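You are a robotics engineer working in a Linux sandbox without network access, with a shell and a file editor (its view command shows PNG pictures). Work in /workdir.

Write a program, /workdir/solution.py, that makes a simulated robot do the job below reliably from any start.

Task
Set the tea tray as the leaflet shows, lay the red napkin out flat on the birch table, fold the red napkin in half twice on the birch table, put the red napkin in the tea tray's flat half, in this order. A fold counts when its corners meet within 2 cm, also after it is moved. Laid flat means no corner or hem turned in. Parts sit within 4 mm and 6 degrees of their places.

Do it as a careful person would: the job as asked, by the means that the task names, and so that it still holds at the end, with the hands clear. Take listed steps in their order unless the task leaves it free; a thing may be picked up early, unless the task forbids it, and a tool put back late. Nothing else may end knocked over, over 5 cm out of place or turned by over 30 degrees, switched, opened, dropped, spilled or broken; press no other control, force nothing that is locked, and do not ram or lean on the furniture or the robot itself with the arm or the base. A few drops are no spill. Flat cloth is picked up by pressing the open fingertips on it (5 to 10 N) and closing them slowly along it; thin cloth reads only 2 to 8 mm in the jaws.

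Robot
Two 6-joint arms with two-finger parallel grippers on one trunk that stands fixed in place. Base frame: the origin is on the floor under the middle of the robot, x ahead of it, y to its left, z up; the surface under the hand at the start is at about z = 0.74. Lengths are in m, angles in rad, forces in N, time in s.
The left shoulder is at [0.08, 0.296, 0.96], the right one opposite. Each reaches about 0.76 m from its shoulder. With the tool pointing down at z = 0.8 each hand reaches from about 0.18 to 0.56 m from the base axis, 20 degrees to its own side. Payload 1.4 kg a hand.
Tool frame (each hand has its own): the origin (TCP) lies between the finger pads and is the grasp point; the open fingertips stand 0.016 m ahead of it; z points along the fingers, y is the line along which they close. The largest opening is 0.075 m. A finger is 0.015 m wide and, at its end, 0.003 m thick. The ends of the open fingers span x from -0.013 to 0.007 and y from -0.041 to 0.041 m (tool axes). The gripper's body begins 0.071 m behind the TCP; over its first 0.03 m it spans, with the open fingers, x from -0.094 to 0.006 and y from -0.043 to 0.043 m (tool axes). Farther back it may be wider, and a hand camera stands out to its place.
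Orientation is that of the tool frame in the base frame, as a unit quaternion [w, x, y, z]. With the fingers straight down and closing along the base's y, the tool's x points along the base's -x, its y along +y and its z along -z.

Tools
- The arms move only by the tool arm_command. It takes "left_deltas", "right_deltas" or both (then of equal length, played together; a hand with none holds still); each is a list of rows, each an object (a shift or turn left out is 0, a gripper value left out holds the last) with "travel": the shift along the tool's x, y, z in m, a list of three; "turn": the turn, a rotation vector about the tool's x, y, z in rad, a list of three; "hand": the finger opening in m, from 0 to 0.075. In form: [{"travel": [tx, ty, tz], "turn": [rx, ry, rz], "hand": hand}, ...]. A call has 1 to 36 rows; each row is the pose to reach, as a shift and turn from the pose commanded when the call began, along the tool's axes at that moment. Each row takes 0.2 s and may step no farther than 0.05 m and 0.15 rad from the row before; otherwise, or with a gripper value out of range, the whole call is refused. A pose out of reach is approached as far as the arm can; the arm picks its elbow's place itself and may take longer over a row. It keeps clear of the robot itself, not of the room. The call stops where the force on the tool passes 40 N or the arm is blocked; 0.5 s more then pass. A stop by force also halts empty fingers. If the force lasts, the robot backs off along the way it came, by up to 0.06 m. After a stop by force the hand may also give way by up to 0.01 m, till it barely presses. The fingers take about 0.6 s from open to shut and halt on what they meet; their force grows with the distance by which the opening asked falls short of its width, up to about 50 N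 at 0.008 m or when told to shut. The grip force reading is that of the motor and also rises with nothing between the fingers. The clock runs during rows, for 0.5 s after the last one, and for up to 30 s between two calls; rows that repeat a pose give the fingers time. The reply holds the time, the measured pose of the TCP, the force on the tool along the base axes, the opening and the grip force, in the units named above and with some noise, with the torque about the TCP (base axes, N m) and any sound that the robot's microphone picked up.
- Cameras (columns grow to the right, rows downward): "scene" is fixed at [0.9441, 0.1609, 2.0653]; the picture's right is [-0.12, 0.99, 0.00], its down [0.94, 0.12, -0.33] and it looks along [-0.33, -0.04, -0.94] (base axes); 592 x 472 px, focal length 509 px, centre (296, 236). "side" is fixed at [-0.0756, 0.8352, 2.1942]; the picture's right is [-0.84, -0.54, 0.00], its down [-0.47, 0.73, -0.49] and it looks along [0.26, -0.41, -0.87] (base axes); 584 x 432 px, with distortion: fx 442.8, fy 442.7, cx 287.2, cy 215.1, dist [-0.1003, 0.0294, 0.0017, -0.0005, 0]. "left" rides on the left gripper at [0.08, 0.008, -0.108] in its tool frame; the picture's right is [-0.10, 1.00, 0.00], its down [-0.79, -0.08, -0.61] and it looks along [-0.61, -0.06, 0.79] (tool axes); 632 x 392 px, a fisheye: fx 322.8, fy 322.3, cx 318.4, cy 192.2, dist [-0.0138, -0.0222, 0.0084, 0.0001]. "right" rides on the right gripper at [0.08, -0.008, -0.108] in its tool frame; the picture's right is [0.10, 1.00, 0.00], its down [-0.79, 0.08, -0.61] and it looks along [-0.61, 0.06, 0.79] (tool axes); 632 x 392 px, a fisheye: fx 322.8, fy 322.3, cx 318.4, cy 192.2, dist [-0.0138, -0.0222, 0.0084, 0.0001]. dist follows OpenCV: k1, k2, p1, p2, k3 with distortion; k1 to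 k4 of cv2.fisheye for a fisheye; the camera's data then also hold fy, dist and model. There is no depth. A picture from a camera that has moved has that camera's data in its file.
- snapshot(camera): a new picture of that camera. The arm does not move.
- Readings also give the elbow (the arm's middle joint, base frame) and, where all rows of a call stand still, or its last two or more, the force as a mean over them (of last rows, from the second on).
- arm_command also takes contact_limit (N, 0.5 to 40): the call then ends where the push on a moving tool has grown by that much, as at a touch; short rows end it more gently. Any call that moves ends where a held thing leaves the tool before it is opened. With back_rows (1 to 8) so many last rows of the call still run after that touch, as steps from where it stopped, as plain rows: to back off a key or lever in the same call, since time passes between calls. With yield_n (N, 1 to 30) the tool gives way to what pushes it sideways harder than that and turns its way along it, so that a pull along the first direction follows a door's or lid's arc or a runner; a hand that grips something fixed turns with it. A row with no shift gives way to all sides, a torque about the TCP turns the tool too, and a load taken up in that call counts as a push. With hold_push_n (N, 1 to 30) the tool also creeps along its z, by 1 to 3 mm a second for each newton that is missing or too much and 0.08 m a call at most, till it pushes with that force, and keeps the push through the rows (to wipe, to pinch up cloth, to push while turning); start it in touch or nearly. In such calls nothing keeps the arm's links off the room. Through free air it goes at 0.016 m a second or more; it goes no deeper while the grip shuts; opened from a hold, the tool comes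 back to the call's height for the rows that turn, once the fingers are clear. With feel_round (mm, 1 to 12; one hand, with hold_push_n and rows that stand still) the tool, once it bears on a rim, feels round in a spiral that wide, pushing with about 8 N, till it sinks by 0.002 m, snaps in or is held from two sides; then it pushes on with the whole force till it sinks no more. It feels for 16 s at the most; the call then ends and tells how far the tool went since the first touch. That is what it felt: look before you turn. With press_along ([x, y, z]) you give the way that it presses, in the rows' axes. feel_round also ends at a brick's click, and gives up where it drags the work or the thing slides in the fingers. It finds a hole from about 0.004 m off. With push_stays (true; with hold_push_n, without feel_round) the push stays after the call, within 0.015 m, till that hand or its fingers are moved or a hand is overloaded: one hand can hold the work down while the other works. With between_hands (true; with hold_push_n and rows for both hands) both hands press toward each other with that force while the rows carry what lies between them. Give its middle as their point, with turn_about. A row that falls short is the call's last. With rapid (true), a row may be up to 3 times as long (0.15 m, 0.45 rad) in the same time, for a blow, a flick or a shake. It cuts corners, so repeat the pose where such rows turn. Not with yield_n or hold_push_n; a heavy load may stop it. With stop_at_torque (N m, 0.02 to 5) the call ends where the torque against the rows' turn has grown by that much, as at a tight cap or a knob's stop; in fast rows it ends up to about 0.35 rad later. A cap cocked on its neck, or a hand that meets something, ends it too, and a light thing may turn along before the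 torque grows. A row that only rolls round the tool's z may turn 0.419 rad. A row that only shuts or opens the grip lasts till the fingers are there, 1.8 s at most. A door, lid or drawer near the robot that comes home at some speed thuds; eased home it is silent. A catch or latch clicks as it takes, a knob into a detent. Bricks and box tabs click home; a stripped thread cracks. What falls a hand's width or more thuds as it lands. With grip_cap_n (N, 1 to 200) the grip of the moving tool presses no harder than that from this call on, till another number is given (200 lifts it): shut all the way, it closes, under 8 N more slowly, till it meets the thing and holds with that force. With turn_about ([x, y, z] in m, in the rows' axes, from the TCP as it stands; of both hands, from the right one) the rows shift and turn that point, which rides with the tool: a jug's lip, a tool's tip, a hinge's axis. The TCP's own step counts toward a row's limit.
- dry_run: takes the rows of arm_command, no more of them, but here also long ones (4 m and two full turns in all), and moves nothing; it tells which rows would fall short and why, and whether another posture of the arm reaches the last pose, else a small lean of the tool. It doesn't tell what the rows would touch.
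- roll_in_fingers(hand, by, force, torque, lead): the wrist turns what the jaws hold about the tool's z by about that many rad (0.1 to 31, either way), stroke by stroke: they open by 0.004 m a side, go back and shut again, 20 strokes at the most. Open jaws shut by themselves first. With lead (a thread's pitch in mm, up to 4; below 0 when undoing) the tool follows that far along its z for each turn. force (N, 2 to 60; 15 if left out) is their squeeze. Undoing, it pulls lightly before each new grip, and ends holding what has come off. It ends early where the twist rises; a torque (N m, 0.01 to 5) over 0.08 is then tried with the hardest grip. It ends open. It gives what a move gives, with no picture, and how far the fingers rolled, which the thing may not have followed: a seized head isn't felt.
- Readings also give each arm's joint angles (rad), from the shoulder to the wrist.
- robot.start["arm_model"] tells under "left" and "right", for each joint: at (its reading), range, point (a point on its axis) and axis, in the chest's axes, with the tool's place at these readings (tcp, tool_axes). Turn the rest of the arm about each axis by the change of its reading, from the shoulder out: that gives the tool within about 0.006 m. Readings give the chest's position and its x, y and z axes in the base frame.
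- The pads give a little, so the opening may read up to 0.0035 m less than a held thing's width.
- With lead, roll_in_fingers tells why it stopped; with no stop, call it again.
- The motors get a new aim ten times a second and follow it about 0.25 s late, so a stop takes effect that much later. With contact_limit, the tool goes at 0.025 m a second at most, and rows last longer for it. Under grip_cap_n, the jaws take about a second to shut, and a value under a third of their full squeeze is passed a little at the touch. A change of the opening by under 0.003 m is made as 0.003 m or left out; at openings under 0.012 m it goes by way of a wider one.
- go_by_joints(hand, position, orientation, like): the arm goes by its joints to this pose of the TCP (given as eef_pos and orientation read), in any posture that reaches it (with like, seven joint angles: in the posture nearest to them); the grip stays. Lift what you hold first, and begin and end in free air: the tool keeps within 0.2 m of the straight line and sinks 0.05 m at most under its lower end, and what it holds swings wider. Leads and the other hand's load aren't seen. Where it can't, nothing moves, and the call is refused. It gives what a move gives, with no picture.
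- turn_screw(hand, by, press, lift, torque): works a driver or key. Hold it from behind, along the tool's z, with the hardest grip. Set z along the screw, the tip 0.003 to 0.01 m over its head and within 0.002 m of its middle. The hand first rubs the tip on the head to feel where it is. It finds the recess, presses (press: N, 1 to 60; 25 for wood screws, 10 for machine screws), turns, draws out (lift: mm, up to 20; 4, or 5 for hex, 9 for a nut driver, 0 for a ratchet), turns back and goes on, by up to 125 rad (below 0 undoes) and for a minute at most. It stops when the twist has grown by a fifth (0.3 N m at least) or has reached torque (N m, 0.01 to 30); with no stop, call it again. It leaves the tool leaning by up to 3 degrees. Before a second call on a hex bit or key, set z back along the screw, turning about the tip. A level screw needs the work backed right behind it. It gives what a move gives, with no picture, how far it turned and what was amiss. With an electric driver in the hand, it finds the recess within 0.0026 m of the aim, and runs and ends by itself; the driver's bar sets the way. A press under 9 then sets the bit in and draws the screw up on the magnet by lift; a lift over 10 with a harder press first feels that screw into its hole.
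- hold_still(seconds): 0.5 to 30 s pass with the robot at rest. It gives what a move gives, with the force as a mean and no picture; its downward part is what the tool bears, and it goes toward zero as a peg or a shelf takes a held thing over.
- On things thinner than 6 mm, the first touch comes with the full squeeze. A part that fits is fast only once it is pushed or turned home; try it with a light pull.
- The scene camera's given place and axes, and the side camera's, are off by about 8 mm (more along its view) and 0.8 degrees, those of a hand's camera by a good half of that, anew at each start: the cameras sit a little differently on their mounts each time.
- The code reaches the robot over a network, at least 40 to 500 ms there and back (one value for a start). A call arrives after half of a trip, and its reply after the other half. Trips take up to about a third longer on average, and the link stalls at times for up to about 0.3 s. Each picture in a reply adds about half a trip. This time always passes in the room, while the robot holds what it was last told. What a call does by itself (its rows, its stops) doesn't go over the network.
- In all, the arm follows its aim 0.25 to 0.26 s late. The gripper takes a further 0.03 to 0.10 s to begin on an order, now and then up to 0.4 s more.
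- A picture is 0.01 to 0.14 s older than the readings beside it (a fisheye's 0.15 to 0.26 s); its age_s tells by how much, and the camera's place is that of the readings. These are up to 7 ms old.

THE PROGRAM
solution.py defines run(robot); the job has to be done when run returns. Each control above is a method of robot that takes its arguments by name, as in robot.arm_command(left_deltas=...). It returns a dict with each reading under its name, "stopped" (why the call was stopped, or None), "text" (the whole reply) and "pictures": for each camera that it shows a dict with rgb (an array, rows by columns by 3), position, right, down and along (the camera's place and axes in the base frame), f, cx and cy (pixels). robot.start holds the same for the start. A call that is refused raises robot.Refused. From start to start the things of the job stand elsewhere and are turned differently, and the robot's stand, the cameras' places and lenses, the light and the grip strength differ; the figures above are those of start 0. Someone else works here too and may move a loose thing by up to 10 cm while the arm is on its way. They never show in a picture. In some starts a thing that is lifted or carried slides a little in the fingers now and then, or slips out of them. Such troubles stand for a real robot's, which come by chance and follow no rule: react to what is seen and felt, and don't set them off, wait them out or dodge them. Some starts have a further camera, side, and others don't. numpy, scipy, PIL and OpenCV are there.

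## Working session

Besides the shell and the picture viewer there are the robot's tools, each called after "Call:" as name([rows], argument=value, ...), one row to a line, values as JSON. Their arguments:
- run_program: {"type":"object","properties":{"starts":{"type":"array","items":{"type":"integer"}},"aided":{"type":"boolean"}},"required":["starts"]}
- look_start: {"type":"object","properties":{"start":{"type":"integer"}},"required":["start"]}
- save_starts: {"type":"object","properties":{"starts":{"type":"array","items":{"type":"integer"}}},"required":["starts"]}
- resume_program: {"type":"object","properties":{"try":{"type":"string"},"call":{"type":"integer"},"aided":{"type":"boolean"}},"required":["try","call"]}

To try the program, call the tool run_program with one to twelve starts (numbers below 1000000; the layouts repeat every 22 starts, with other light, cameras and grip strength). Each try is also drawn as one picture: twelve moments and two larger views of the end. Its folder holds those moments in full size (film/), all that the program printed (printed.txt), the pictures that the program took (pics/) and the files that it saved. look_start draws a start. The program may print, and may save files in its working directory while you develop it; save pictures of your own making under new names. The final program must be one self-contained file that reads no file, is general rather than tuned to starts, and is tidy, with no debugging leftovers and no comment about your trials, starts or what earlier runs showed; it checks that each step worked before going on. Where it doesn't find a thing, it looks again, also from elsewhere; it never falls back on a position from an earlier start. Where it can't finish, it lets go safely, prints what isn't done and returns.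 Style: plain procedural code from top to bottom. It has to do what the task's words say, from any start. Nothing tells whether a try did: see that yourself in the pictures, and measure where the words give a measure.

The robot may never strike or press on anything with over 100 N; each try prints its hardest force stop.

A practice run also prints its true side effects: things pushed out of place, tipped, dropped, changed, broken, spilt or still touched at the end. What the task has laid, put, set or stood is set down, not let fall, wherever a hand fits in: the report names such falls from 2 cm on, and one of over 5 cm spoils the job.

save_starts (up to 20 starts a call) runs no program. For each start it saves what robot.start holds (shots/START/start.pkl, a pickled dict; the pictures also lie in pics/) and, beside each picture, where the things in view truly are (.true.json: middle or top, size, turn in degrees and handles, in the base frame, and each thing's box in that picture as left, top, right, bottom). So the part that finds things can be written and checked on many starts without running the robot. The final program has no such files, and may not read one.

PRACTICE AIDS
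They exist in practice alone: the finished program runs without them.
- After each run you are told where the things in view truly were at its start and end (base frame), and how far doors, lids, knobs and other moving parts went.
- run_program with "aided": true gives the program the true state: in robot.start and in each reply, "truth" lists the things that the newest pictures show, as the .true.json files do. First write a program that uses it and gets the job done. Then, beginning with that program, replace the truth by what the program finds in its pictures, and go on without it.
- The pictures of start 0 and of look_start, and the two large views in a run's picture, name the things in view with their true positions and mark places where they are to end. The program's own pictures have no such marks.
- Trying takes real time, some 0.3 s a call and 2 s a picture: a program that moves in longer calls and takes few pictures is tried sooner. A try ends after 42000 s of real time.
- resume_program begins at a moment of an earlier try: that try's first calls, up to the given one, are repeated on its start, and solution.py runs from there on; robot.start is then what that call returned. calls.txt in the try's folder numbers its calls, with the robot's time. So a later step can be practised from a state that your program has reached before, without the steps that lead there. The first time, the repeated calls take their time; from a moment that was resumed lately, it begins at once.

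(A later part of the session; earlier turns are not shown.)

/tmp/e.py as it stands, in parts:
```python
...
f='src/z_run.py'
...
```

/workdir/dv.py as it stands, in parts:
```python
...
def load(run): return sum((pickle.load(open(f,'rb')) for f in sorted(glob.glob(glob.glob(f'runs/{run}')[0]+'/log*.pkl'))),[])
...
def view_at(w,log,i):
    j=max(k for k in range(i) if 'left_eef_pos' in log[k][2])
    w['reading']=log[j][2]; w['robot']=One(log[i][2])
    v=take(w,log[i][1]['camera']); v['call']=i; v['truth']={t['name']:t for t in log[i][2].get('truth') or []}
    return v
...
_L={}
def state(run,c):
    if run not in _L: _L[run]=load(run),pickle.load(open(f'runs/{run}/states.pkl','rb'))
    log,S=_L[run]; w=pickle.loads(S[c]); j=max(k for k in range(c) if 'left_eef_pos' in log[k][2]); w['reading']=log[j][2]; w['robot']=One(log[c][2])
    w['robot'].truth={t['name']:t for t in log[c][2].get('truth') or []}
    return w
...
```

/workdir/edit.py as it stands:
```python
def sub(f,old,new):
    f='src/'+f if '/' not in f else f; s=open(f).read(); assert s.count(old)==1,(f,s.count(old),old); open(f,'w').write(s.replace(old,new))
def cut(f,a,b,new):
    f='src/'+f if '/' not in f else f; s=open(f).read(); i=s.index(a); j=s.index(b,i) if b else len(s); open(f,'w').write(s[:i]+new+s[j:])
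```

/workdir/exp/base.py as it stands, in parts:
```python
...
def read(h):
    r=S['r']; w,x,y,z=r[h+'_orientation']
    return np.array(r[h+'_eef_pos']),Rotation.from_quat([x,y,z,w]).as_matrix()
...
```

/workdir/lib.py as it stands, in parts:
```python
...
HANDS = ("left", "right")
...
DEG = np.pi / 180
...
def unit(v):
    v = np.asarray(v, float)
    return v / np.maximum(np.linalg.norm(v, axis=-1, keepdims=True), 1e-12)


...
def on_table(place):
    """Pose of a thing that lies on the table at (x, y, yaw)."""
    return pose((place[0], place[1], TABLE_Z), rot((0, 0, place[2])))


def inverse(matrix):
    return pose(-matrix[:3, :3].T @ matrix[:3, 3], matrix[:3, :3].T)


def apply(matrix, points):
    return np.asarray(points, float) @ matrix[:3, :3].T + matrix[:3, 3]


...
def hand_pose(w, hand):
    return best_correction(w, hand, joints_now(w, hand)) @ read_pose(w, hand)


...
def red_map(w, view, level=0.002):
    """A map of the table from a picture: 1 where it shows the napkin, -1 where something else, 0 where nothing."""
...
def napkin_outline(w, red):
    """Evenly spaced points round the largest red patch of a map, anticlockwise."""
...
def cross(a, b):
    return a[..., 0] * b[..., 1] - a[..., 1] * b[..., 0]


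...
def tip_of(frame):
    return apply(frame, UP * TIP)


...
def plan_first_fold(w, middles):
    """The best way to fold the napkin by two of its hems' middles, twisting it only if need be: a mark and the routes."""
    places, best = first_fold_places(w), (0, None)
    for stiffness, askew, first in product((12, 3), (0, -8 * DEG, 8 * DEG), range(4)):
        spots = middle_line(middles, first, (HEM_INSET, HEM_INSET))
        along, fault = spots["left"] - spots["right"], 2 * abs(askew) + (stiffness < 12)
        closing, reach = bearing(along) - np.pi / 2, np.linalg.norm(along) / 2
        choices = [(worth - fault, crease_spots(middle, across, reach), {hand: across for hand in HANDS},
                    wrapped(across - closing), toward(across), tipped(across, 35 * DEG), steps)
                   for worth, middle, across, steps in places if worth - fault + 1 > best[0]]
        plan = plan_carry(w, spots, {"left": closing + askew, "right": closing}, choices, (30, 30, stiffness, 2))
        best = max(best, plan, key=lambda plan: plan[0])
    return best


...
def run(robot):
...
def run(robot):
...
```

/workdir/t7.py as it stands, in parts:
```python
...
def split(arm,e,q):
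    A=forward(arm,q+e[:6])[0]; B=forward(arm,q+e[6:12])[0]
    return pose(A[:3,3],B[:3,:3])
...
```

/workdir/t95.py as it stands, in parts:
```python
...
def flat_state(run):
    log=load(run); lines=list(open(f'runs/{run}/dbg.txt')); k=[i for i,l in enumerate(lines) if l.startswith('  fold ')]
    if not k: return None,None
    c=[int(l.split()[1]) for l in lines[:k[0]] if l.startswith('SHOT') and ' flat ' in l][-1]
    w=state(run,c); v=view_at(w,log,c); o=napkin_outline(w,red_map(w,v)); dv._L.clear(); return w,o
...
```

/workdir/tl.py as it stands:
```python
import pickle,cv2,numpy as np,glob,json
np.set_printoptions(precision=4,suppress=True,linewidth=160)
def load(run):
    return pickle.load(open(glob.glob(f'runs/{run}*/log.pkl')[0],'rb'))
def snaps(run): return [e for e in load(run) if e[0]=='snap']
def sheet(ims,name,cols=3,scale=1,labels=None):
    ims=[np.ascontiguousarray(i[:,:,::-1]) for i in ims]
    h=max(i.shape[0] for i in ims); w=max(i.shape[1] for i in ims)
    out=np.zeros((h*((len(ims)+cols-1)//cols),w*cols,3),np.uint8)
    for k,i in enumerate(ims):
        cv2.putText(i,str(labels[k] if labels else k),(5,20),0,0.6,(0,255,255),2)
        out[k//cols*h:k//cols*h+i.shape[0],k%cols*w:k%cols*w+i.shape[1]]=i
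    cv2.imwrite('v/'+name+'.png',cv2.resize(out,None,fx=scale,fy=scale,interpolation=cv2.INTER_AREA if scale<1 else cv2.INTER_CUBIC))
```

View /workdir/v/a.png

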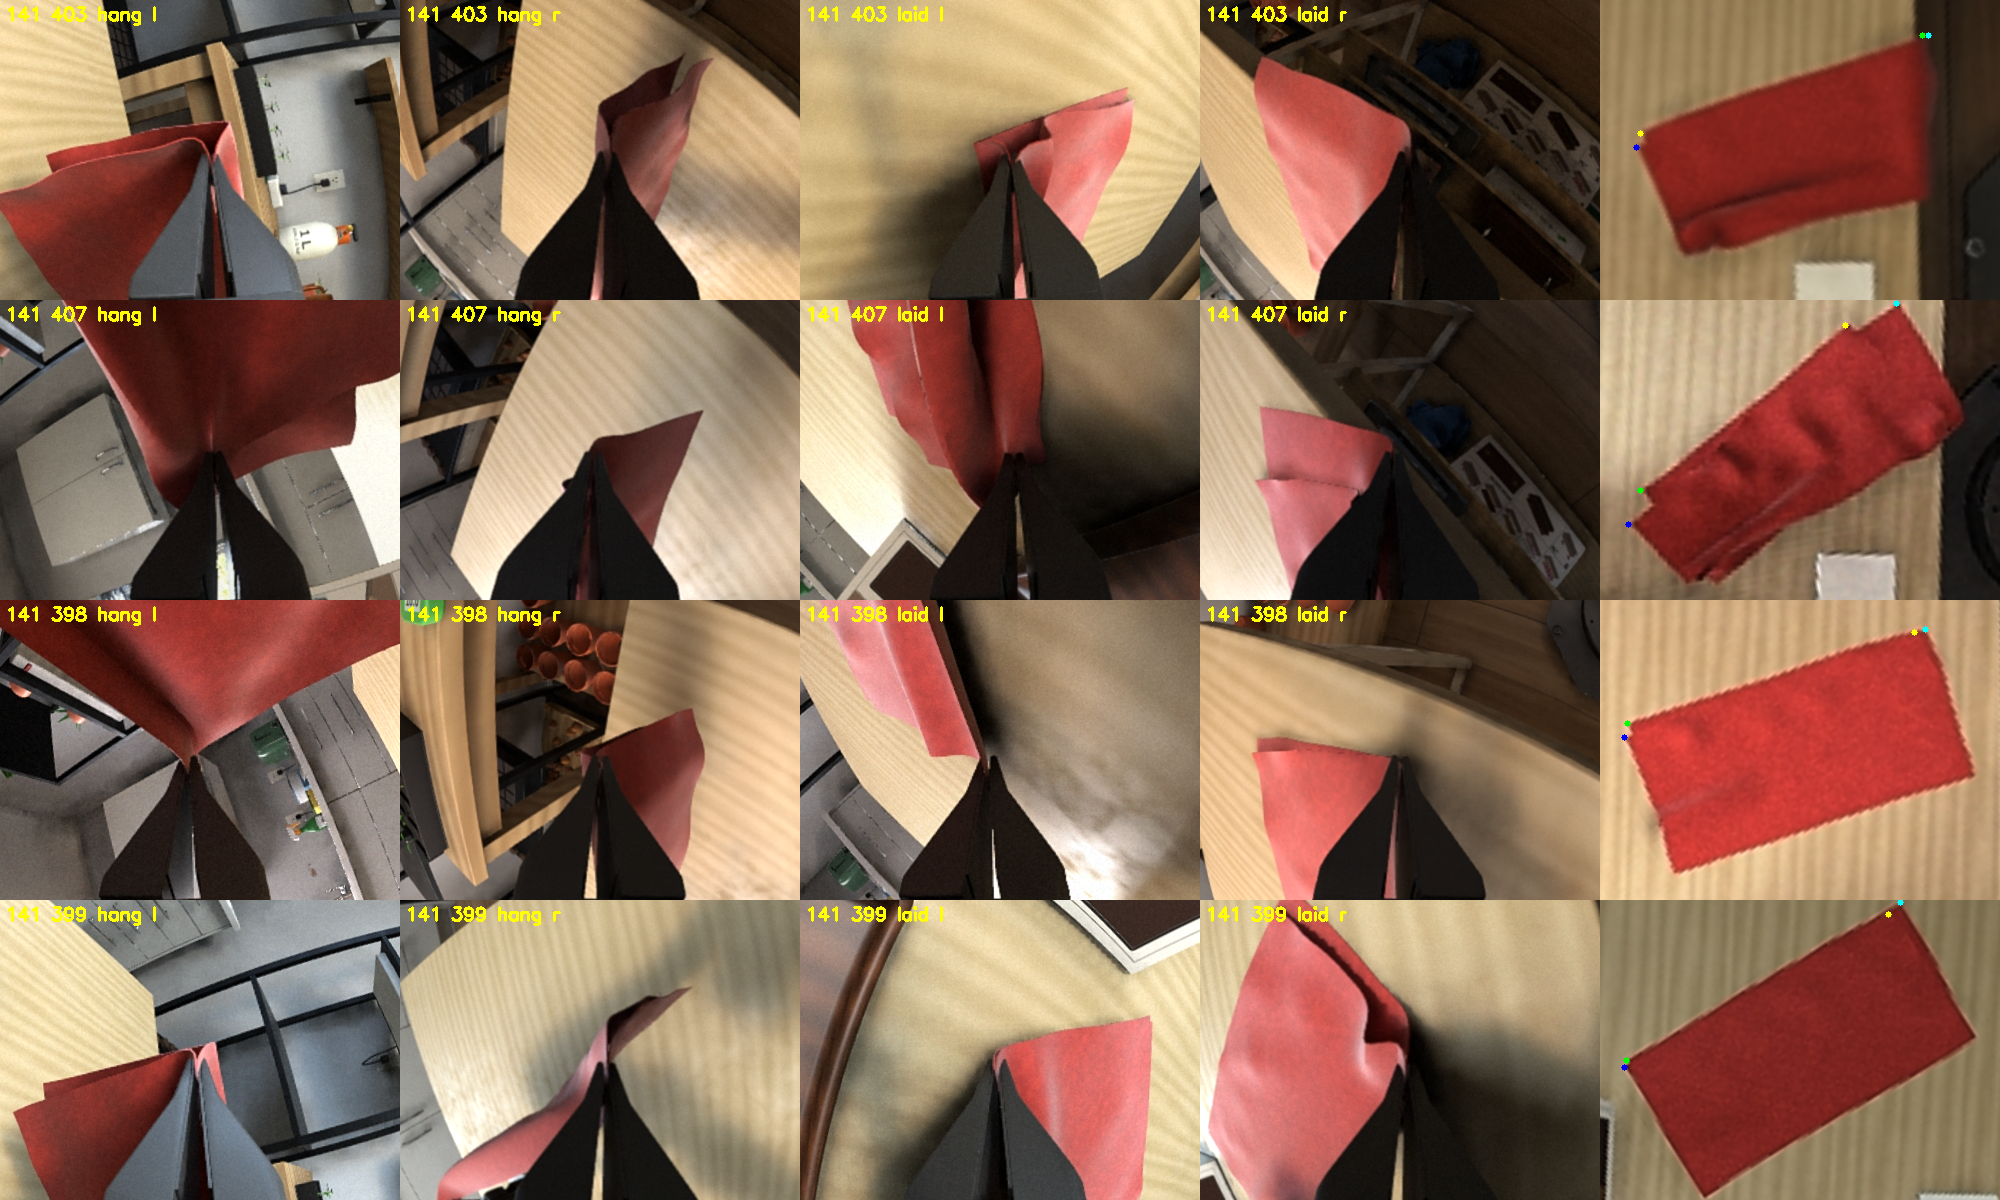

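```bash
cd /workdir && cat t125.py; python3 t125.py 141 2>&1 | cut -c1-200
```

```text
# fold-1: distances from each fingertip to the two corners of its hem, at press, after pinch, at hang
from dv import *
import sys,dv,re
for d in sum([sorted(glob.glob(f'runs/{r}*')) for r in sys.argv[1].split(',')],[]):
    run=d[5:]; lines=open(d+'/dbg.txt').read().split('\n')
    ks=[k for k,l in enumerate(lines) if l.startswith('SHOT') and 'sides' in l and l.split()[2]=='fold1']
    if not ks: continue
    for k in ks:
        c=int(lines[k].split()[1]); w=state(run,c); log=dv._L[run][0]
        h=int([x for x in lines[:k] if x.startswith('SHOT') and ' hang ' in x][-1].split()[1])
        pin=[i for i in range(h) if log[i][1].get('grip_cap_n')==200][-8:]
        s=''
        for i in (pin[0]-4,pin[0]-1,pin[1],pin[3],pin[5],pin[-1],pin[-1]+1):
            r=log[i][2]; T={t['name']:t for t in r.get('truth') or []}
            if 'red napkin' not in T: s+=' -'; continue
            p=np.array(T['red napkin']['own_corners'])
            if not s: p0=p; 
            w['reading']=r; out=[]
            for hand in HANDS:
                t=tip_of(hand_pose(w,hand)); o=np.argsort(np.linalg.norm(p0-t,axis=1))[:2]; o=o[np.argsort(-p0[o,0])]; al=unit(p0[o[0]]-p0[o[1]])
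                if not s: out.append(f'{((p0[o].mean(0)-t)@al)*1000:3.0f}')
                else: out.append(f'{-(p-p0)[o[0]]@al*1000:2.0f}/{(p-p0)[o[1]]@al*1000:2.0f}')
            s+=' |'+' '.join(out)
        print(run[9:],re.sub(r'.*FOLD1','',lines[k+1])[:0],s,sorted(int(x) for x in re.findall(r'\d\d:(\d+)',lines[k+1]))[:2])
    dv._L.clear()
396   | 67  87 |10/ 7  8/ 8 |10/12 18/13 |-71/-14 18/-16 |-67/-5 26/-10 |-55/ 2 33/-1 |-57/ 2 33/-1 [2, 13]
398   | 75  90 |12/ 8 15/13 |14/ 6 16/39 |-27/-26  6/-5 |-23/-16 13/ 2 |-16/-7 23/11 |-16/-7 23/11 [12, 14]
399   | 97 108 | 8/12 -0/-1 |12/10 -1/-4 |37/-19 -4/ 0 |46/-12  4/ 8 |54/-5 11/15 |53/-5 12/15 [7, 18]
400   | 77  73 |-5/12  1/ 9 |-3/17  1/ 8 |-16/-22 -18/-18 |-10/-14 -9/-12 |-3/-5 -2/-6 |-1/-6 -3/-6 [2, 10]
401   | 91  34 | 0/ 8  0/12 | 0/10  0/37 |21/-20 -91/ 4 |28/-12 -85/10 |35/-4 -77/18 |35/-4 -77/18 [4, 5]
402   |105  77 | 5/11 -1/13 |10/ 8 -1/18 |27/-20 -63/16 |33/-12 -57/22 |40/-2 -48/31 |39/-3 -48/31 [4, 8]
403   | 32 114 |10/13  6/-2 |12/15  7/-1 |-53/-77  4/-47 |-45/-68 10/-37 |-38/-59 18/-29 |-38/-59 18/-29 [6, 14]
404   | 58  50 | 4/12 -1/13 | 9/15 -1/15 |-41/-39 -65/-21 |-36/-29 -57/-13 |-30/-19 -48/-5 |-29/-25 -48/-5 [7, 7]
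405   | 51  83 | 0/11  6/15 | 0/14 10/17 |-53/-30 -21/21 |-45/-23 -13/28 |-36/-14 -5/36 |-36/-14 -5/36 [7, 12]
406   | 57  89 |11/12  9/13 |11/ 7 17/27 |-4/-61 21/-23 | 0/-53 28/-16 | 7/-45 35/-8 | 8/-45 35/-8 [1, 8]
Traceback (most recent call last):
  File "/workdir/t125.py", line 13, in <module>
    for i in (pin[0]-4,pin[0]-1,pin[1],pin[3],pin[5],pin[-1],pin[-1]+1):
                                              ~~~^^^
IndexError: list index out of range
```

```bash
cd /workdir && python3 - <<'EOF'
from edit import *
sub('./t125.py',"==200][-8:]","==200]; pin=pin[-5:] if int(run[:3])>140 else pin[-8:]")
sub('./t125.py',"for i in (pin[0]-4,pin[0]-1,pin[1],pin[3],pin[5],pin[-1],pin[-1]+1):","for i in (pin[0]-4,pin[0]-1,pin[0],pin[1],pin[2],pin[3],pin[4],pin[4]+1,pin[4]+2,pin[4]+4):")
EOF
python3 t125.py 141 2>&1 | cut -c1-200
```

```text
396   |  1   2 | 0/ 0  0/ 0 | 2/ 8  0/ 0 | 4/11  3/ 5 | 7/17  8/ 8 |11/19 13/14 |18/24 16/17 |17/24 16/17 |17/24 16/17 |18/23 20/17 [2, 13]
398   |-10 -11 | 0/ 0  0/ 0 | 0/ 3  1/ 6 | 1/ 9  5/10 | 5/13  8/13 | 8/17 12/17 |12/23 18/22 |12/23 18/22 |13/21 17/21 |14/22 21/19 [12, 14]
399   | -1   3 | 0/ 0  0/ 0 | 3/ 3 -1/ 2 | 6/ 6  2/ 6 |12/11  7/10 |15/15 11/14 |21/19 14/17 |20/19 15/17 |18/18 18/17 |18/18 17/18 [7, 18]
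400   | -7  -7 | 0/ 3  0/ 0 |-0/ 9  4/ 5 | 2/14  9/ 7 | 7/17 13/12 | 9/22 16/15 |14/26 19/19 |16/24 19/19 |16/24 19/19 |16/25 19/19 [2, 10]
401   | -2   1 |-1/ 2  0/ 1 |-1/ 9  1/ 6 | 1/14  3/10 | 5/18  7/12 | 8/23 11/18 |14/26 16/22 |14/26 16/22 |15/23 16/20 |16/23 16/20 [4, 5]
402   |  6   9 | 0/ 1  0/ 0 | 0/ 7  3/ 6 | 3/10  5/ 9 | 7/15  9/13 |11/18 13/17 |16/25 18/22 |15/24 18/22 |15/25 20/22 |15/25 20/22 [4, 8]
403   |  3  -3 | 0/ 0  0/ 0 | 1/ 6  0/ 7 | 5/11  2/12 | 9/15  6/17 |13/19 12/20 |17/25 16/25 |17/25 16/25 |17/24 14/25 |18/24 14/25 [6, 14]
404   | -1   4 | 1/ 2 -0/ 0 | 1/ 9 -1/ 5 | 3/13  3/10 | 6/18  7/15 | 9/22 10/20 |13/28 16/23 |14/22 16/23 |19/22 16/23 |19/21 16/22 [7, 7]
405   |-11 -13 | 0/ 0  0/ 0 | 5/ 3  2/ 7 | 8/ 7  6/ 9 |13/11 10/14 |17/15 14/18 |23/20 18/22 |23/20 18/22 |22/20 19/22 |22/20 19/22 [7, 12]
406   |-11  -9 | 0/ 2  0/ 0 |-2/10  6/ 5 |-1/15 10/ 7 | 2/18 13/11 | 8/22 16/15 |11/27 20/19 |11/27 20/20 |15/29 25/19 |20/23 27/20 [1, 8]
407   | -6  -2 | 0/ 2  0/ 0 | 1/ 9  1/ 9 |10/12  5/13 |11/19  8/16 |18/25 13/24 |17/28 18/31 |13/28 21/29 |11/24 21/36 |32/29 16/41 [36, 55]
```

```bash
cd /workdir && cat > t132.py <<'EOF'
# t132.py RUN a b : napkin corners (mm rel. first), top z, widths, forces per call
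from dv import *
import sys
log=load(sys.argv[1]); p0=None
for i in range(int(sys.argv[2]),int(sys.argv[3])):
    n,k,r=log[i]; T={t['name']:t for t in r.get('truth') or []}
    if 'red napkin' not in T: continue
    p=np.array(T['red napkin']['own_corners']); 
    if p0 is None: p0=p*(1,1,0)+(0,0,.74); print(np.round(p0[:,:2],3).tolist())
    print(i,n[:4],r.get('t'),' '.join('%3d,%3d,%2d |'%tuple(x) for x in np.round((p-p0)*1000)),'top',round((T['red napkin']['top_z']-.74)*1000),r.get('left_width'),r.get('right_width'),r.get('left_grip_force'),r.get('right_grip_force'))
EOF
python3 t132.py 141_start407 1140 1168
```

```text
[[0.651, -0.002], [0.652, -0.304], [0.34, -0.322], [0.336, -0.009]]
1140 arm_ 1772.5   0,  0, 1 |   0,  0, 7 |   0,  0, 1 |   0,  0, 1 | top 7 0.0553 0.0549 0.0 0.1
1141 hold 1773.7   0,  0, 1 |   0,  0, 7 |   0,  0, 1 |   0,  0, 1 | top 7 0.0553 0.0549 0.0 0.0
1142 hold 1774.9   0,  0, 1 |   0,  0, 7 |   0,  0, 1 |   0,  0, 1 | top 7 0.0553 0.0549 0.0 0.1
1143 snap None   0,  0, 1 |   0,  0, 7 |   0,  0, 1 |   0,  0, 1 | top 7 None None None None
1144 snap None   0,  0, 1 |   0,  0, 7 |   0,  0, 1 |   0,  0, 1 | top 7 None None None None
1145 snap None   0,  0, 1 |   0,  0, 7 |   0,  0, 1 |   0,  0, 1 | top 7 None None None None
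1146 arm_ 1779.2   0,  0, 1 |   0,  0, 7 |   0,  0, 1 |   0,  0, 1 | top 7 0.0553 0.0549 0.0 0.0
1147 hold 1780.3   0,  0, 1 |   0,  0, 7 |   0,  0, 1 |   0,  0, 1 | top 7 0.0553 0.0549 0.2 0.1
1148 hold 1781.5   0,  0, 1 |   0,  0, 7 |   0,  0, 1 |   0,  0, 1 | top 7 0.0553 0.0549 0.0 0.0
1149 arm_ 1783.0   0,  0, 1 |   0,  0, 7 |   0,  0, 1 |   0,  0, 1 | top 7 0.0553 0.0549 0.1 0.0
1150 hold 1784.2   0,  0, 1 |   0,  0, 7 |   0,  0, 1 |   0,  0, 1 | top 7 0.0553 0.0549 0.0 0.2
1151 hold 1785.4   0,  0, 1 |   0,  0, 7 |   0,  0, 1 |   0,  0, 1 | top 7 0.0553 0.0549 0.0 0.0
1152 arm_ 1787.5   0,  0, 1 |   0,  0, 6 |   0,  0, 1 |   1,  1, 1 | top 7 0.0553 0.0549 0.0 0.0
1153 arm_ 1788.9   0,  0, 1 |   0,  0, 6 |   0,  0, 1 |   1,  1, 1 | top 7 0.0553 0.0549 0.1 0.0
1154 arm_ 1790.2   0,  0, 1 |   0,  0, 6 |   0,  0, 1 |   2,  1, 1 | top 7 0.0553 0.0549 0.2 0.0
1155 arm_ 1791.8  -1,  0, 1 |  -1, -1, 7 |   9, -3, 1 |   9,  2, 1 | top 11 0.0451 0.0448 0.9 1.2
1156 arm_ 1792.9 -10,  5, 1 |  -5, -3, 7 |  13, -4, 1 |  12, -1, 1 | top 15 0.0381 0.0385 0.0 0.1
1157 arm_ 1794.5 -11,  4, 1 |  -8, -4, 7 |  16, -2, 1 |  19,  1, 1 | top 17 0.0311 0.0315 0.1 0.0
1158 arm_ 1800.2 -18,  4, 1 | -13, -6, 7 |  24, -3, 1 |  25,  1, 1 | top 17 0.022 0.0238 2.0 0.0
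1159 arm_ 1801.8 -17,  0, 1 | -18, -7, 7 |  31, -6, 1 |  28, -2, 1 | top 16 0.0157 0.014 0.1 1.3
1160 arm_ 1804.2 -13, -3, 1 | -20,-10, 7 |  29, -7, 1 |  28, -2, 1 | top 18 0.0157 0.014 0.2 0.3
1161 arm_ 1805.8 -11, -7, 1 | -20,-15, 7 |  37,-15, 1 |  24,-11, 1 | top 20 0.0077 0.007 1.7 0.2
1162 arm_ 1806.9 -32, 10, 1 | -16,  0, 7 |  42,-17, 1 |  29,-12, 1 | top 23 0.0018 0.0018 32.8 39.0
1163 arm_ 1807.7 -32, 10, 1 | -16,  0, 7 |  42,-17, 1 |  29,-12, 1 | top 23 0.0018 0.0018 32.8 39.1
1164 arm_ 1813.7  68,-88,105 | -177, 42,39 |  64, 49,56 | 339,-99,44 | top 213 0.0018 0.0018 33.3 38.6
1165 hold 1814.9  68,-88,105 | -174, 39,39 |  63, 51,56 | 338,-97,44 | top 213 0.0018 0.0018 32.9 38.8
1166 arm_ 1816.4  68,-93,108 | -176, 41,41 |  61, 55,52 | 344,-110,47 | top 216 0.0018 0.0018 33.5 38.6
1167 arm_ 1817.9  72,-99,107 | -174, 39,42 |  60, 57,51 | 348,-118,47 | top 216 0.0018 0.0018 33.2 38.6
```

```bash
cd /workdir && cat > t133.py <<'EOF'
# fold-1 pinch: top z per step, largest sideways corner jump, tip pos in cloth coordinates
from dv import *
import sys,dv,re
for d in sum([sorted(glob.glob(f'runs/{r}*')) for r in sys.argv[1].split(',')],[]):
    run=d[5:]; lines=open(d+'/dbg.txt').read().split('\n')
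    for k in [k for k,l in enumerate(lines) if l.startswith('SHOT') and 'sides' in l and l.split()[2]=='fold1']:
        c=int(lines[k].split()[1]); w=state(run,c); log=dv._L[run][0]
        h=int([x for x in lines[:k] if x.startswith('SHOT') and ' hang ' in x][-1].split()[1])
        pin=[i for i in range(h-30,h) if log[i][1].get('grip_cap_n')==200]
        N=[{t['name']:t for t in log[i][2]['truth']}['red napkin'] for i in range(pin[0]-1,pin[0]+9)]
        P=np.array([n['own_corners'] for n in N]); w['reading']=log[pin[0]-1][2]; t=[tip_of(hand_pose(w,h)) for h in HANDS]; al=unit(t[0]-t[1])
        tb=log[pin[0]][2]['truth']; tb=[x for x in tb if x['name']=='birch table'][0]['top']; p0=apply(on_table(w['places']['table'])@inverse(on_table(np.r_[tb[:2],0])),P[0])
        ins=[]
        for x,hand in zip(t,HANDS):
            o=np.argsort(np.linalg.norm(p0-x,axis=1))[:2]; e=unit(p0[o[0]]-p0[o[1]])[:2]; f=hand_pose(w,hand); ins.append((round(abs(cross(e,(x-p0[o[0]])[:2]))*1000),round(np.arcsin(cross(e,f[:2,1]))/DEG),round(np.arcsin(f[:2,2]@unit((p0.mean(0)-x)[:2]))/DEG),int(np.sign(f[:2,0]@unit((p0.mean(0)-x)[:2])))))
        print(run[9:],[round((n['top_z']-.74)*1000) for n in N],np.round(np.abs(np.diff(P,axis=0)@al).max(1)*1000).astype(int),ins,sorted(int(x) for x in re.findall(r'\d\d:(\d+)',lines[k+1]))[:2])
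    dv._L.clear()
EOF
python3 t133.py 141,123
```

```text
396 [9, 12, 17, 19, 20, 20, 21, 21, 22, 22] [5 3 2 2 2 1 0 1 0] [(20, 2, 10, -1), (6, -1, -21, -1)] [2, 13]
398 [8, 12, 16, 18, 19, 20, 20, 21, 20, 20] [5 2 1 1 2 1 1 2 0] [(4, 10, -10, 1), (5, -1, -20, -1)] [12, 14]
399 [7, 13, 16, 18, 19, 20, 20, 21, 21, 21] [3 3 1 1 1 1 2 1 0] [(6, 1, -1, -1), (14, -2, 10, -1)] [7, 18]
400 [13, 13, 17, 19, 20, 20, 20, 20, 21, 21] [4 2 2 1 1 2 0 1 0] [(16, -1, 21, 1), (3, -1, -10, -1)] [2, 10]
401 [9, 13, 16, 19, 20, 21, 21, 21, 21, 21] [5 2 1 3 1 1 2 1 0] [(19, -1, 11, 1), (5, 0, -21, -1)] [4, 5]
402 [7, 13, 17, 19, 20, 20, 20, 21, 20, 20] [5 2 2 2 2 1 1 0 0] [(19, 0, 11, 1), (2, 0, -11, -1)] [4, 8]
403 [14, 14, 18, 20, 20, 20, 21, 21, 21, 21] [3 2 2 2 2 1 1 0 0] [(18, 1, 30, -1), (17, 2, 10, -1)] [6, 14]
404 [7, 10, 16, 18, 20, 20, 20, 20, 20, 20] [4 2 2 1 1 1 2 0 0] [(20, -8, 10, 1), (2, 1, -21, -1)] [7, 7]
405 [7, 13, 16, 19, 20, 20, 20, 20, 21, 21] [5 2 1 1 2 0 1 0 0] [(5, 1, -10, -1), (16, -1, 10, -1)] [7, 12]
406 [9, 11, 16, 19, 20, 20, 21, 20, 21, 21] [4 1 2 1 1 1 2 4 2] [(19, -1, 10, 1), (4, 0, -20, -1)] [1, 8]
407 [7, 11, 15, 17, 17, 16, 18, 20, 23, 23] [ 3  5  2  2  4  3  9 17  0] [(21, -9, 21, 1), (2, -2, -11, -1)] [36, 55]
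341 [7, 13, 16, 18, 20, 20, 20, 20, 20, 20] [3 2 1 1 2 2 2 0 1] [(20, -1, 31, 1), (3, -2, -21, -1)] [0, 13]
345 [9, 12, 16, 19, 20, 21, 20, 20, 20, 21] [4 3 1 1 2 2 1 0 1] [(12, 2, -1, -1), (17, 0, 10, -1)] [5, 11]
346 [6, 14, 17, 18, 20, 20, 20, 20, 20, 20] [5 1 1 2 1 1 1 0 0] [(17, -2, 10, 1), (5, -1, -21, -1)] [15, 15]
347 [12, 14, 16, 19, 20, 21, 20, 20, 20, 20] [6 1 1 1 1 2 1 0 0] [(19, 2, 10, -1), (5, -1, -20, -1)] [2, 5]
348 [11, 10, 15, 18, 19, 20, 20, 20, 20, 21] [7 2 1 2 1 1 1 0 1] [(13, 3, -1, -1), (17, 1, 10, -1)] [2, 27]
350 [9, 12, 16, 18, 19, 24, 26, 26, 26, 21] [5 4 2 0 1 4 2 0 1] [(12, -9, 0, 1), (0, -1, -11, -1)] [8, 9]
351 [7, 11, 16, 19, 20, 21, 21, 20, 21, 20] [4 2 2 1 1 2 1 0 0] [(12, -1, 0, 1), (5, -1, -11, -1)] [9, 11]
354 [9, 14, 17, 19, 20, 20, 20, 20, 20, 21] [4 3 1 1 1 2 2 0 0] [(19, -3, 11, 1), (5, -2, -21, -1)] [5, 9]
359 [9, 14, 17, 19, 20, 20, 20, 20, 20, 21] [5 2 2 1 2 1 1 0 0] [(13, 1, 30, -1), (13, -1, 10, -1)] [6, 16]
360 [9, 11, 15, 18, 20, 20, 20, 21, 21, 25] [4 1 1 1 1 2 8 0 2] [(20, -9, 21, 1), (4, -1, -10, -1)] [28, 36]
```

```bash
cd /workdir && cat t95.py; grep -h "^  fold" runs/141*/dbg.txt runs/123*/dbg.txt | cut -c1-100 | awk 'NR<=46'
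```

```text
# t95.py RUNS : replan fold 1 on logged flat states, then fold 2 on the predicted crease
from dv import *
import sys,dv,lib,os,time
from multiprocessing import Pool
def flat_state(run):
    log=load(run); lines=list(open(f'runs/{run}/dbg.txt')); k=[i for i,l in enumerate(lines) if l.startswith('  fold ')]
    if not k: return None,None
    c=[int(l.split()[1]) for l in lines[:k[0]] if l.startswith('SHOT') and ' flat ' in l][-1]
    w=state(run,c); v=view_at(w,log,c); o=napkin_outline(w,red_map(w,v)); dv._L.clear(); return w,o
def chain2(w,m,R):
    if not R: return 'none'
    l,r=(tip_of(R[h][-1])[:2] for h in HANDS); across=bearing(l-r)-np.pi/2; middle=(l+r)/2+(SIDE/4-BITE)*toward(across)
    line={"left": middle-(SIDE/4-.011)*toward(across),"right": middle+(SIDE/4-RIDGE_INSET)*toward(across)}
    m2,R2=plan_second_fold(w,line); D=describe(R); first=bearing(np.subtract(*(tip_of(R[h][0])[:2] for h in HANDS)))-np.pi/2
    tw=[int(wrapped((D[h][1][0]-D[h][0][0])*DEG-(across-first))/DEG) for h in 'lr']
    S=lambda x:str(x).replace(' ','').replace("'",'')
    return f"{m:.2f} {S(D)} tw{S(tw)} ac{across/DEG:.0f} M{S(np.round(table_coords(w,middle),2).tolist())} | {m2:.2f} "+(S(describe(R2)) if R2 else '')
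def f(run):
    w,o=flat_state(run)
    if w is None: return
    c=four_corners(o); t=time.time(); m,R=plan_first_fold(w,side_middles(o)); t=time.time()-t
    return f"{run[9:]} {np.round(w['places']['table'][:2],2)} {np.round(table_coords(w,c.mean(0)),2)} {wrapped(bearing(sides_of(c)[0]),np.pi/2)/DEG:.0f} {t:.0f}s "+chain2(w,m,R)
if __name__=='__main__':
    runs=[os.path.basename(r) for a in sys.argv[1].split(',') for r in sorted(glob.glob(f'runs/{a}*'))]
    with Pool(2) as p:
        for o in p.imap(f,runs):
            if o: print(o,flush=True)
  fold 2.3 {'l': [(-92, 10), (-152, 40)], 'r': [(88, 20), (30, 40)]}
  fold 0.29 {'l': [(-60, 44), (-90, 45)], 'r': [(-60, 35), (-90, 20)]}
  fold 2.29 {'l': [(84, 10), (9, 45)], 'r': [(-268, 20), (12, 36)]}
  fold 0.38 {'l': [(-73, 40), (-90, 41)], 'r': [(-253, 40), (90, 24)]}
  fold 1.42 {'l': [(-86, 0), (-150, 40)], 'r': [(-266, 10), (65, 31)]}
  fold 0.38 {'l': [(-61, 40), (-90, 41)], 'r': [(-241, 40), (90, 24)]}
  fold 2.97 {'l': [(85, 20), (28, 39)], 'r': [(85, 10), (30, 36)]}
  fold 0.48 {'l': [(-59, 40), (-90, 41)], 'r': [(-239, 40), (90, 24)]}
  fold 2.75 {'l': [(89, 10), (30, 35)], 'r': [(89, 20), (30, 40)]}
  fold 0.48 {'l': [(-59, 40), (-90, 41)], 'r': [(-239, 40), (90, 24)]}
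  fold 3.33 {'l': [(87, 10), (30, 35)], 'r': [(87, 10), (30, 36)]}
  fold 0.2 {'l': [(-58, 44), (-90, 45)], 'r': [(-238, 35), (90, 20)]}
  fold 0 None
  fold 0 None
  fold 0.93 {'l': [(-82, 30), (-147, 35)], 'r': [(-262, 10), (15, 36)]}
  fold 2.28 {'l': [(79, 10), (9, 43)], 'r': [(87, 20), (12, 35)]}
  fold 0.46 {'l': [(-72, 40), (-90, 41)], 'r': [(-252, 40), (90, 24)]}
  fold 2.53 {'l': [(-88, 10), (-150, 40)], 'r': [(-268, 10), (48, 34)]}
  fold 0.06 {'l': [(-59, 40), (-90, 41)], 'r': [(-239, 35), (90, 20)]}
  fold 2.66 {'l': [(-262, 10), (28, 39)], 'r': [(-262, 20), (30, 40)]}
  fold 0.12 {'l': [(-58, 35), (-90, 36)], 'r': [(-238, 40), (90, 24)]}
  fold 2.78 {'l': [(82, 20), (30, 36)], 'r': [(90, 10), (30, 36)]}
  fold 2.55 {'l': [(87, 30), (30, 36)], 'r': [(87, 20), (30, 40)]}
  fold 0.47 {'l': [(-58, 40), (-90, 41)], 'r': [(-238, 40), (90, 24)]}
  fold 1.93 {'l': [(-83, 0), (-150, 40)], 'r': [(-263, 10), (48, 34)]}
  fold 0.1 {'l': [(-59, 40), (-90, 41)], 'r': [(-239, 40), (90, 24)]}
  fold 2.77 {'l': [(-269, 10), (30, 36)], 'r': [(-269, 20), (30, 40)]}
  fold 2.44 {'l': [(-80, 10), (-150, 36)], 'r': [(-260, 20), (30, 40)]}
  fold 0.24 {'l': [(-60, 44), (-90, 45)], 'r': [(-60, 35), (-90, 20)]}
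  fold 1.93 {'l': [(-97, 0), (-150, 40)], 'r': [(83, 10), (48, 34)]}
  fold 0.1 {'l': [(-59, 35), (-90, 36)], 'r': [(-239, 40), (90, 24)]}
  fold 2.76 {'l': [(84, 0), (15, 36)], 'r': [(-268, 10), (15, 36)]}
  fold 0.48 {'l': [(-72, 40), (-90, 41)], 'r': [(-252, 40), (90, 24)]}
  fold 2.89 {'l': [(90, 0), (15, 36)], 'r': [(90, 10), (12, 32)]}
  fold 0.48 {'l': [(-73, 40), (-90, 41)], 'r': [(-253, 40), (90, 24)]}
  fold 2.36 {'l': [(-267, 10), (6, 50)], 'r': [(-267, 20), (12, 36)]}
  fold 0.38 {'l': [(-69, 40), (-90, 41)], 'r': [(-249, 40), (90, 24)]}
  fold 0 None
  fold 0.9 {'l': [(-83, 30), (-147, 35)], 'r': [(-263, 10), (15, 36)]}
  fold 2.06 {'l': [(83, 20), (15, 36)], 'r': [(-269, 10), (15, 36)]}
```

```bash
cd /workdir && cat > t134.py <<'EOF'
# cache of flat states (the last one before the first successful fold-1 plan)
from dv import *
import sys,dv,os
C=pickle.load(open('flats.pkl','rb')) if os.path.exists('flats.pkl') else {}
for d in sum([sorted(glob.glob(f'runs/{r}*')) for r in sys.argv[1].split(',')],[]):
    run=d[5:]
    if run in C: continue
    lines=list(open(d+'/dbg.txt')); k=[i for i,l in enumerate(lines) if l.startswith('  fold ')]
    if not k: continue
    c=[int(l.split()[1]) for l in lines[:k[0]] if l.startswith('SHOT') and ' flat ' in l][-1]
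    w=state(run,c); v=view_at(w,dv._L[run][0],c); o=napkin_outline(w,red_map(w,v)); dv._L.clear()
    w['reading']={k:x for k,x in w['reading'].items() if k!='pictures'}; w['robot']=None; C[run]=(w,o)
pickle.dump(C,open('flats.pkl','wb'))
EOF
python3 t134.py 123,141; python3 - <<'EOF'
from edit import *
cut('./t95.py','def flat_state(run):','def chain2',"FL=pickle.load(open('flats.pkl','rb'))\ndef flat_state(run): return FL.get(run,(None,None))\n")
sub('./lib.py','(0, -8 * DEG, 8 * DEG), range(4)','(0,), range(4)')
EOF
python3 t95.py 123,141
```

```text
Traceback (most recent call last):
  File "/workdir/t134.py", line 12, in <module>
    w['reading']={k:x for k,x in w['reading'].items() if k!='pictures'}; w['robot']=None; C[run]=(w,o)
                                                                                          ~^^^^^
TypeError: list indices must be integers or slices, not str
multiprocessing.pool.RemoteTraceback: 
"""
Traceback (most recent call last):
  File "/workdir/t95.py", line 16, in f
    w,o=flat_state(run)
        ~~~~~~~~~~^^^^^
  File "/workdir/t95.py", line 6, in flat_state
    def flat_state(run): return FL.get(run,(None,None))
                                ^^^^^^
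AttributeError: 'list' object has no attribute 'get'
"""

The above exception was the direct cause of the following exception:

Traceback (most recent call last):
  File "/workdir/t95.py", line 23, in <module>
    for o in p.imap(f,runs):
             ~~~~~~^^^^^^^^
AttributeError: 'list' object has no attribute 'get'
```

```bash
cd /workdir && sed -i 's/flats.pkl/flats2.pkl/g' t134.py t95.py && python3 t134.py 123,141; python3 t95.py 123,141
```

```text
341 [0.74 0.11] [ 0.2  -0.28] -2 3s 2.49 {l:[(86,30),(28,39)],r:[(86,10),(30,36)]} tw[-1,0] ac-60 M[0.13,-0.16] | 0.47 {l:[(-60,40),(-90,41)],r:[(-240,40),(90,24)]}
345 [0.64 0.12] [ 0.19 -0.28] 6 5s 1.95 {l:[(-83,0),(-150,40)],r:[(-263,10),(48,34)]} tw[0,17] ac-60 M[0.24,-0.22] | 0.13 {l:[(-60,35),(-90,36)],r:[(-240,40),(90,24)]}
346 [0.68 0.17] [ 0.2  -0.27] 2 4s 2.82 {l:[(-269,10),(30,36)],r:[(-269,20),(30,40)]} tw[0,0] ac-60 M[0.18,-0.25] | 0.48 {l:[(-60,40),(-90,41)],r:[(-240,40),(90,24)]}
347 [0.63 0.17] [ 0.2  -0.28] 9 5s 2.44 {l:[(-80,10),(-150,36)],r:[(-260,20),(30,40)]} tw[0,0] ac-60 M[0.21,-0.34] | 0.24 {l:[(-60,44),(-90,45)],r:[(-60,35),(-90,20)]}
348 [0.64 0.12] [ 0.19 -0.27] -7 4s 1.92 {l:[(-97,0),(-150,40)],r:[(83,10),(48,34)]} tw[0,18] ac-60 M[0.24,-0.22] | 0.13 {l:[(-60,35),(-90,36)],r:[(-240,40),(90,24)]}
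350 [0.67 0.12] [ 0.2  -0.26] 2 4s 2.35 {l:[(-88,10),(-132,39)],r:[(-268,20),(30,40)]} tw[18,0] ac-60 M[0.17,-0.19] | 0.48 {l:[(-60,40),(-90,41)],r:[(-240,40),(90,24)]}
351 [0.68 0.17] [ 0.19 -0.27] -0 3s 2.89 {l:[(90,0),(15,36)],r:[(90,10),(12,32)]} tw[0,-3] ac-75 M[0.18,-0.22] | 0.48 {l:[(-75,40),(-90,41)],r:[(-255,40),(90,24)]}
354 [0.64 0.18] [ 0.2  -0.27] 4 4s 2.30 {l:[(-266,20),(6,50)],r:[(-266,20),(12,36)]} tw[-9,-3] ac-75 M[0.2,-0.31] | 0.38 {l:[(-75,40),(-90,41)],r:[(-255,40),(90,24)]}
359 [0.78 0.07] [ 0.19 -0.3 ] 10 4s none
360 [0.68 0.07] [ 0.19 -0.28] 1 4s 1.77 {l:[(-89,30),(-135,40)],r:[(-269,20),(27,38)]} tw[0,-17] ac-45 M[0.15,-0.25] | 0.38 {l:[(-45,44),(-90,45)],r:[(-45,35),(-90,20)]}
396 [0.63 0.17] [ 0.17 -0.27] -2 4s 2.30 {l:[(-93,10),(-152,40)],r:[(87,20),(30,40)]} tw[-1,0] ac-60 M[0.21,-0.34] | 0.30 {l:[(-60,44),(-90,45)],r:[(-60,35),(-90,20)]}
398 [0.64 0.18] [ 0.18 -0.27] 2 3s 2.27 {l:[(-268,20),(9,45)],r:[(-268,20),(12,36)]} tw[-6,-3] ac-75 M[0.2,-0.31] | 0.38 {l:[(-75,40),(-90,41)],r:[(-255,40),(90,24)]}
399 [0.63 0.11] [ 0.19 -0.29] 4 3s 1.41 {l:[(-86,0),(-150,40)],r:[(-266,10),(65,31)]} tw[0,35] ac-60 M[0.24,-0.22] | 0.38 {l:[(-60,40),(-90,41)],r:[(-240,40),(90,24)]}
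400 [0.74 0.12] [ 0.18 -0.27] -4 2s 3.08 {l:[(85,20),(28,39)],r:[(85,10),(30,36)]} tw[-2,0] ac-60 M[0.13,-0.16] | 0.48 {l:[(-60,40),(-90,41)],r:[(-240,40),(90,24)]}
401 [0.73 0.12] [ 0.19 -0.28] -1 3s 2.77 {l:[(89,20),(30,36)],r:[(89,20),(30,40)]} tw[0,0] ac-60 M[0.11,-0.22] | 0.48 {l:[(-60,40),(-90,41)],r:[(-240,40),(90,24)]}
402 [0.73 0.17] [ 0.19 -0.27] -4 2s 3.33 {l:[(87,10),(30,35)],r:[(87,10),(30,36)]} tw[0,0] ac-60 M[0.16,-0.22] | 0.48 {l:[(-60,40),(-90,41)],r:[(-240,40),(90,24)]}
403 [0.78 0.08] [ 0.18 -0.28] -1 2s none
404 [0.68 0.06] [ 0.17 -0.28] -3 3s 2.12 {l:[(-93,20),(-150,35)],r:[(87,0),(30,35)]} tw[0,0] ac-60 M[0.2,-0.19] | 0.39 {l:[(-60,40),(-90,41)],r:[(-240,40),(90,24)]}
405 [0.64 0.17] [ 0.2  -0.27] 2 4s 2.49 {l:[(-88,10),(-150,40)],r:[(-268,10),(48,34)]} tw[0,18] ac-60 M[0.24,-0.25] | -0.09 {l:[(-60,44),(-90,45)],r:[(-240,30),(90,16)]}
406 [0.64 0.22] [ 0.2  -0.27] 8 4s 2.72 {l:[(-262,10),(30,36)],r:[(-262,20),(27,36)]} tw[0,-2] ac-60 M[0.22,-0.28] | 0.38 {l:[(-60,40),(-90,41)],r:[(-240,40),(90,24)]}
407 [0.74 0.11] [ 0.16 -0.28] -0 3s 2.03 {l:[(-91,30),(-132,39)],r:[(89,10),(30,36)]} tw[18,0] ac-60 M[0.13,-0.19] | 0.47 {l:[(-60,40),(-90,41)],r:[(-240,40),(90,24)]}
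```

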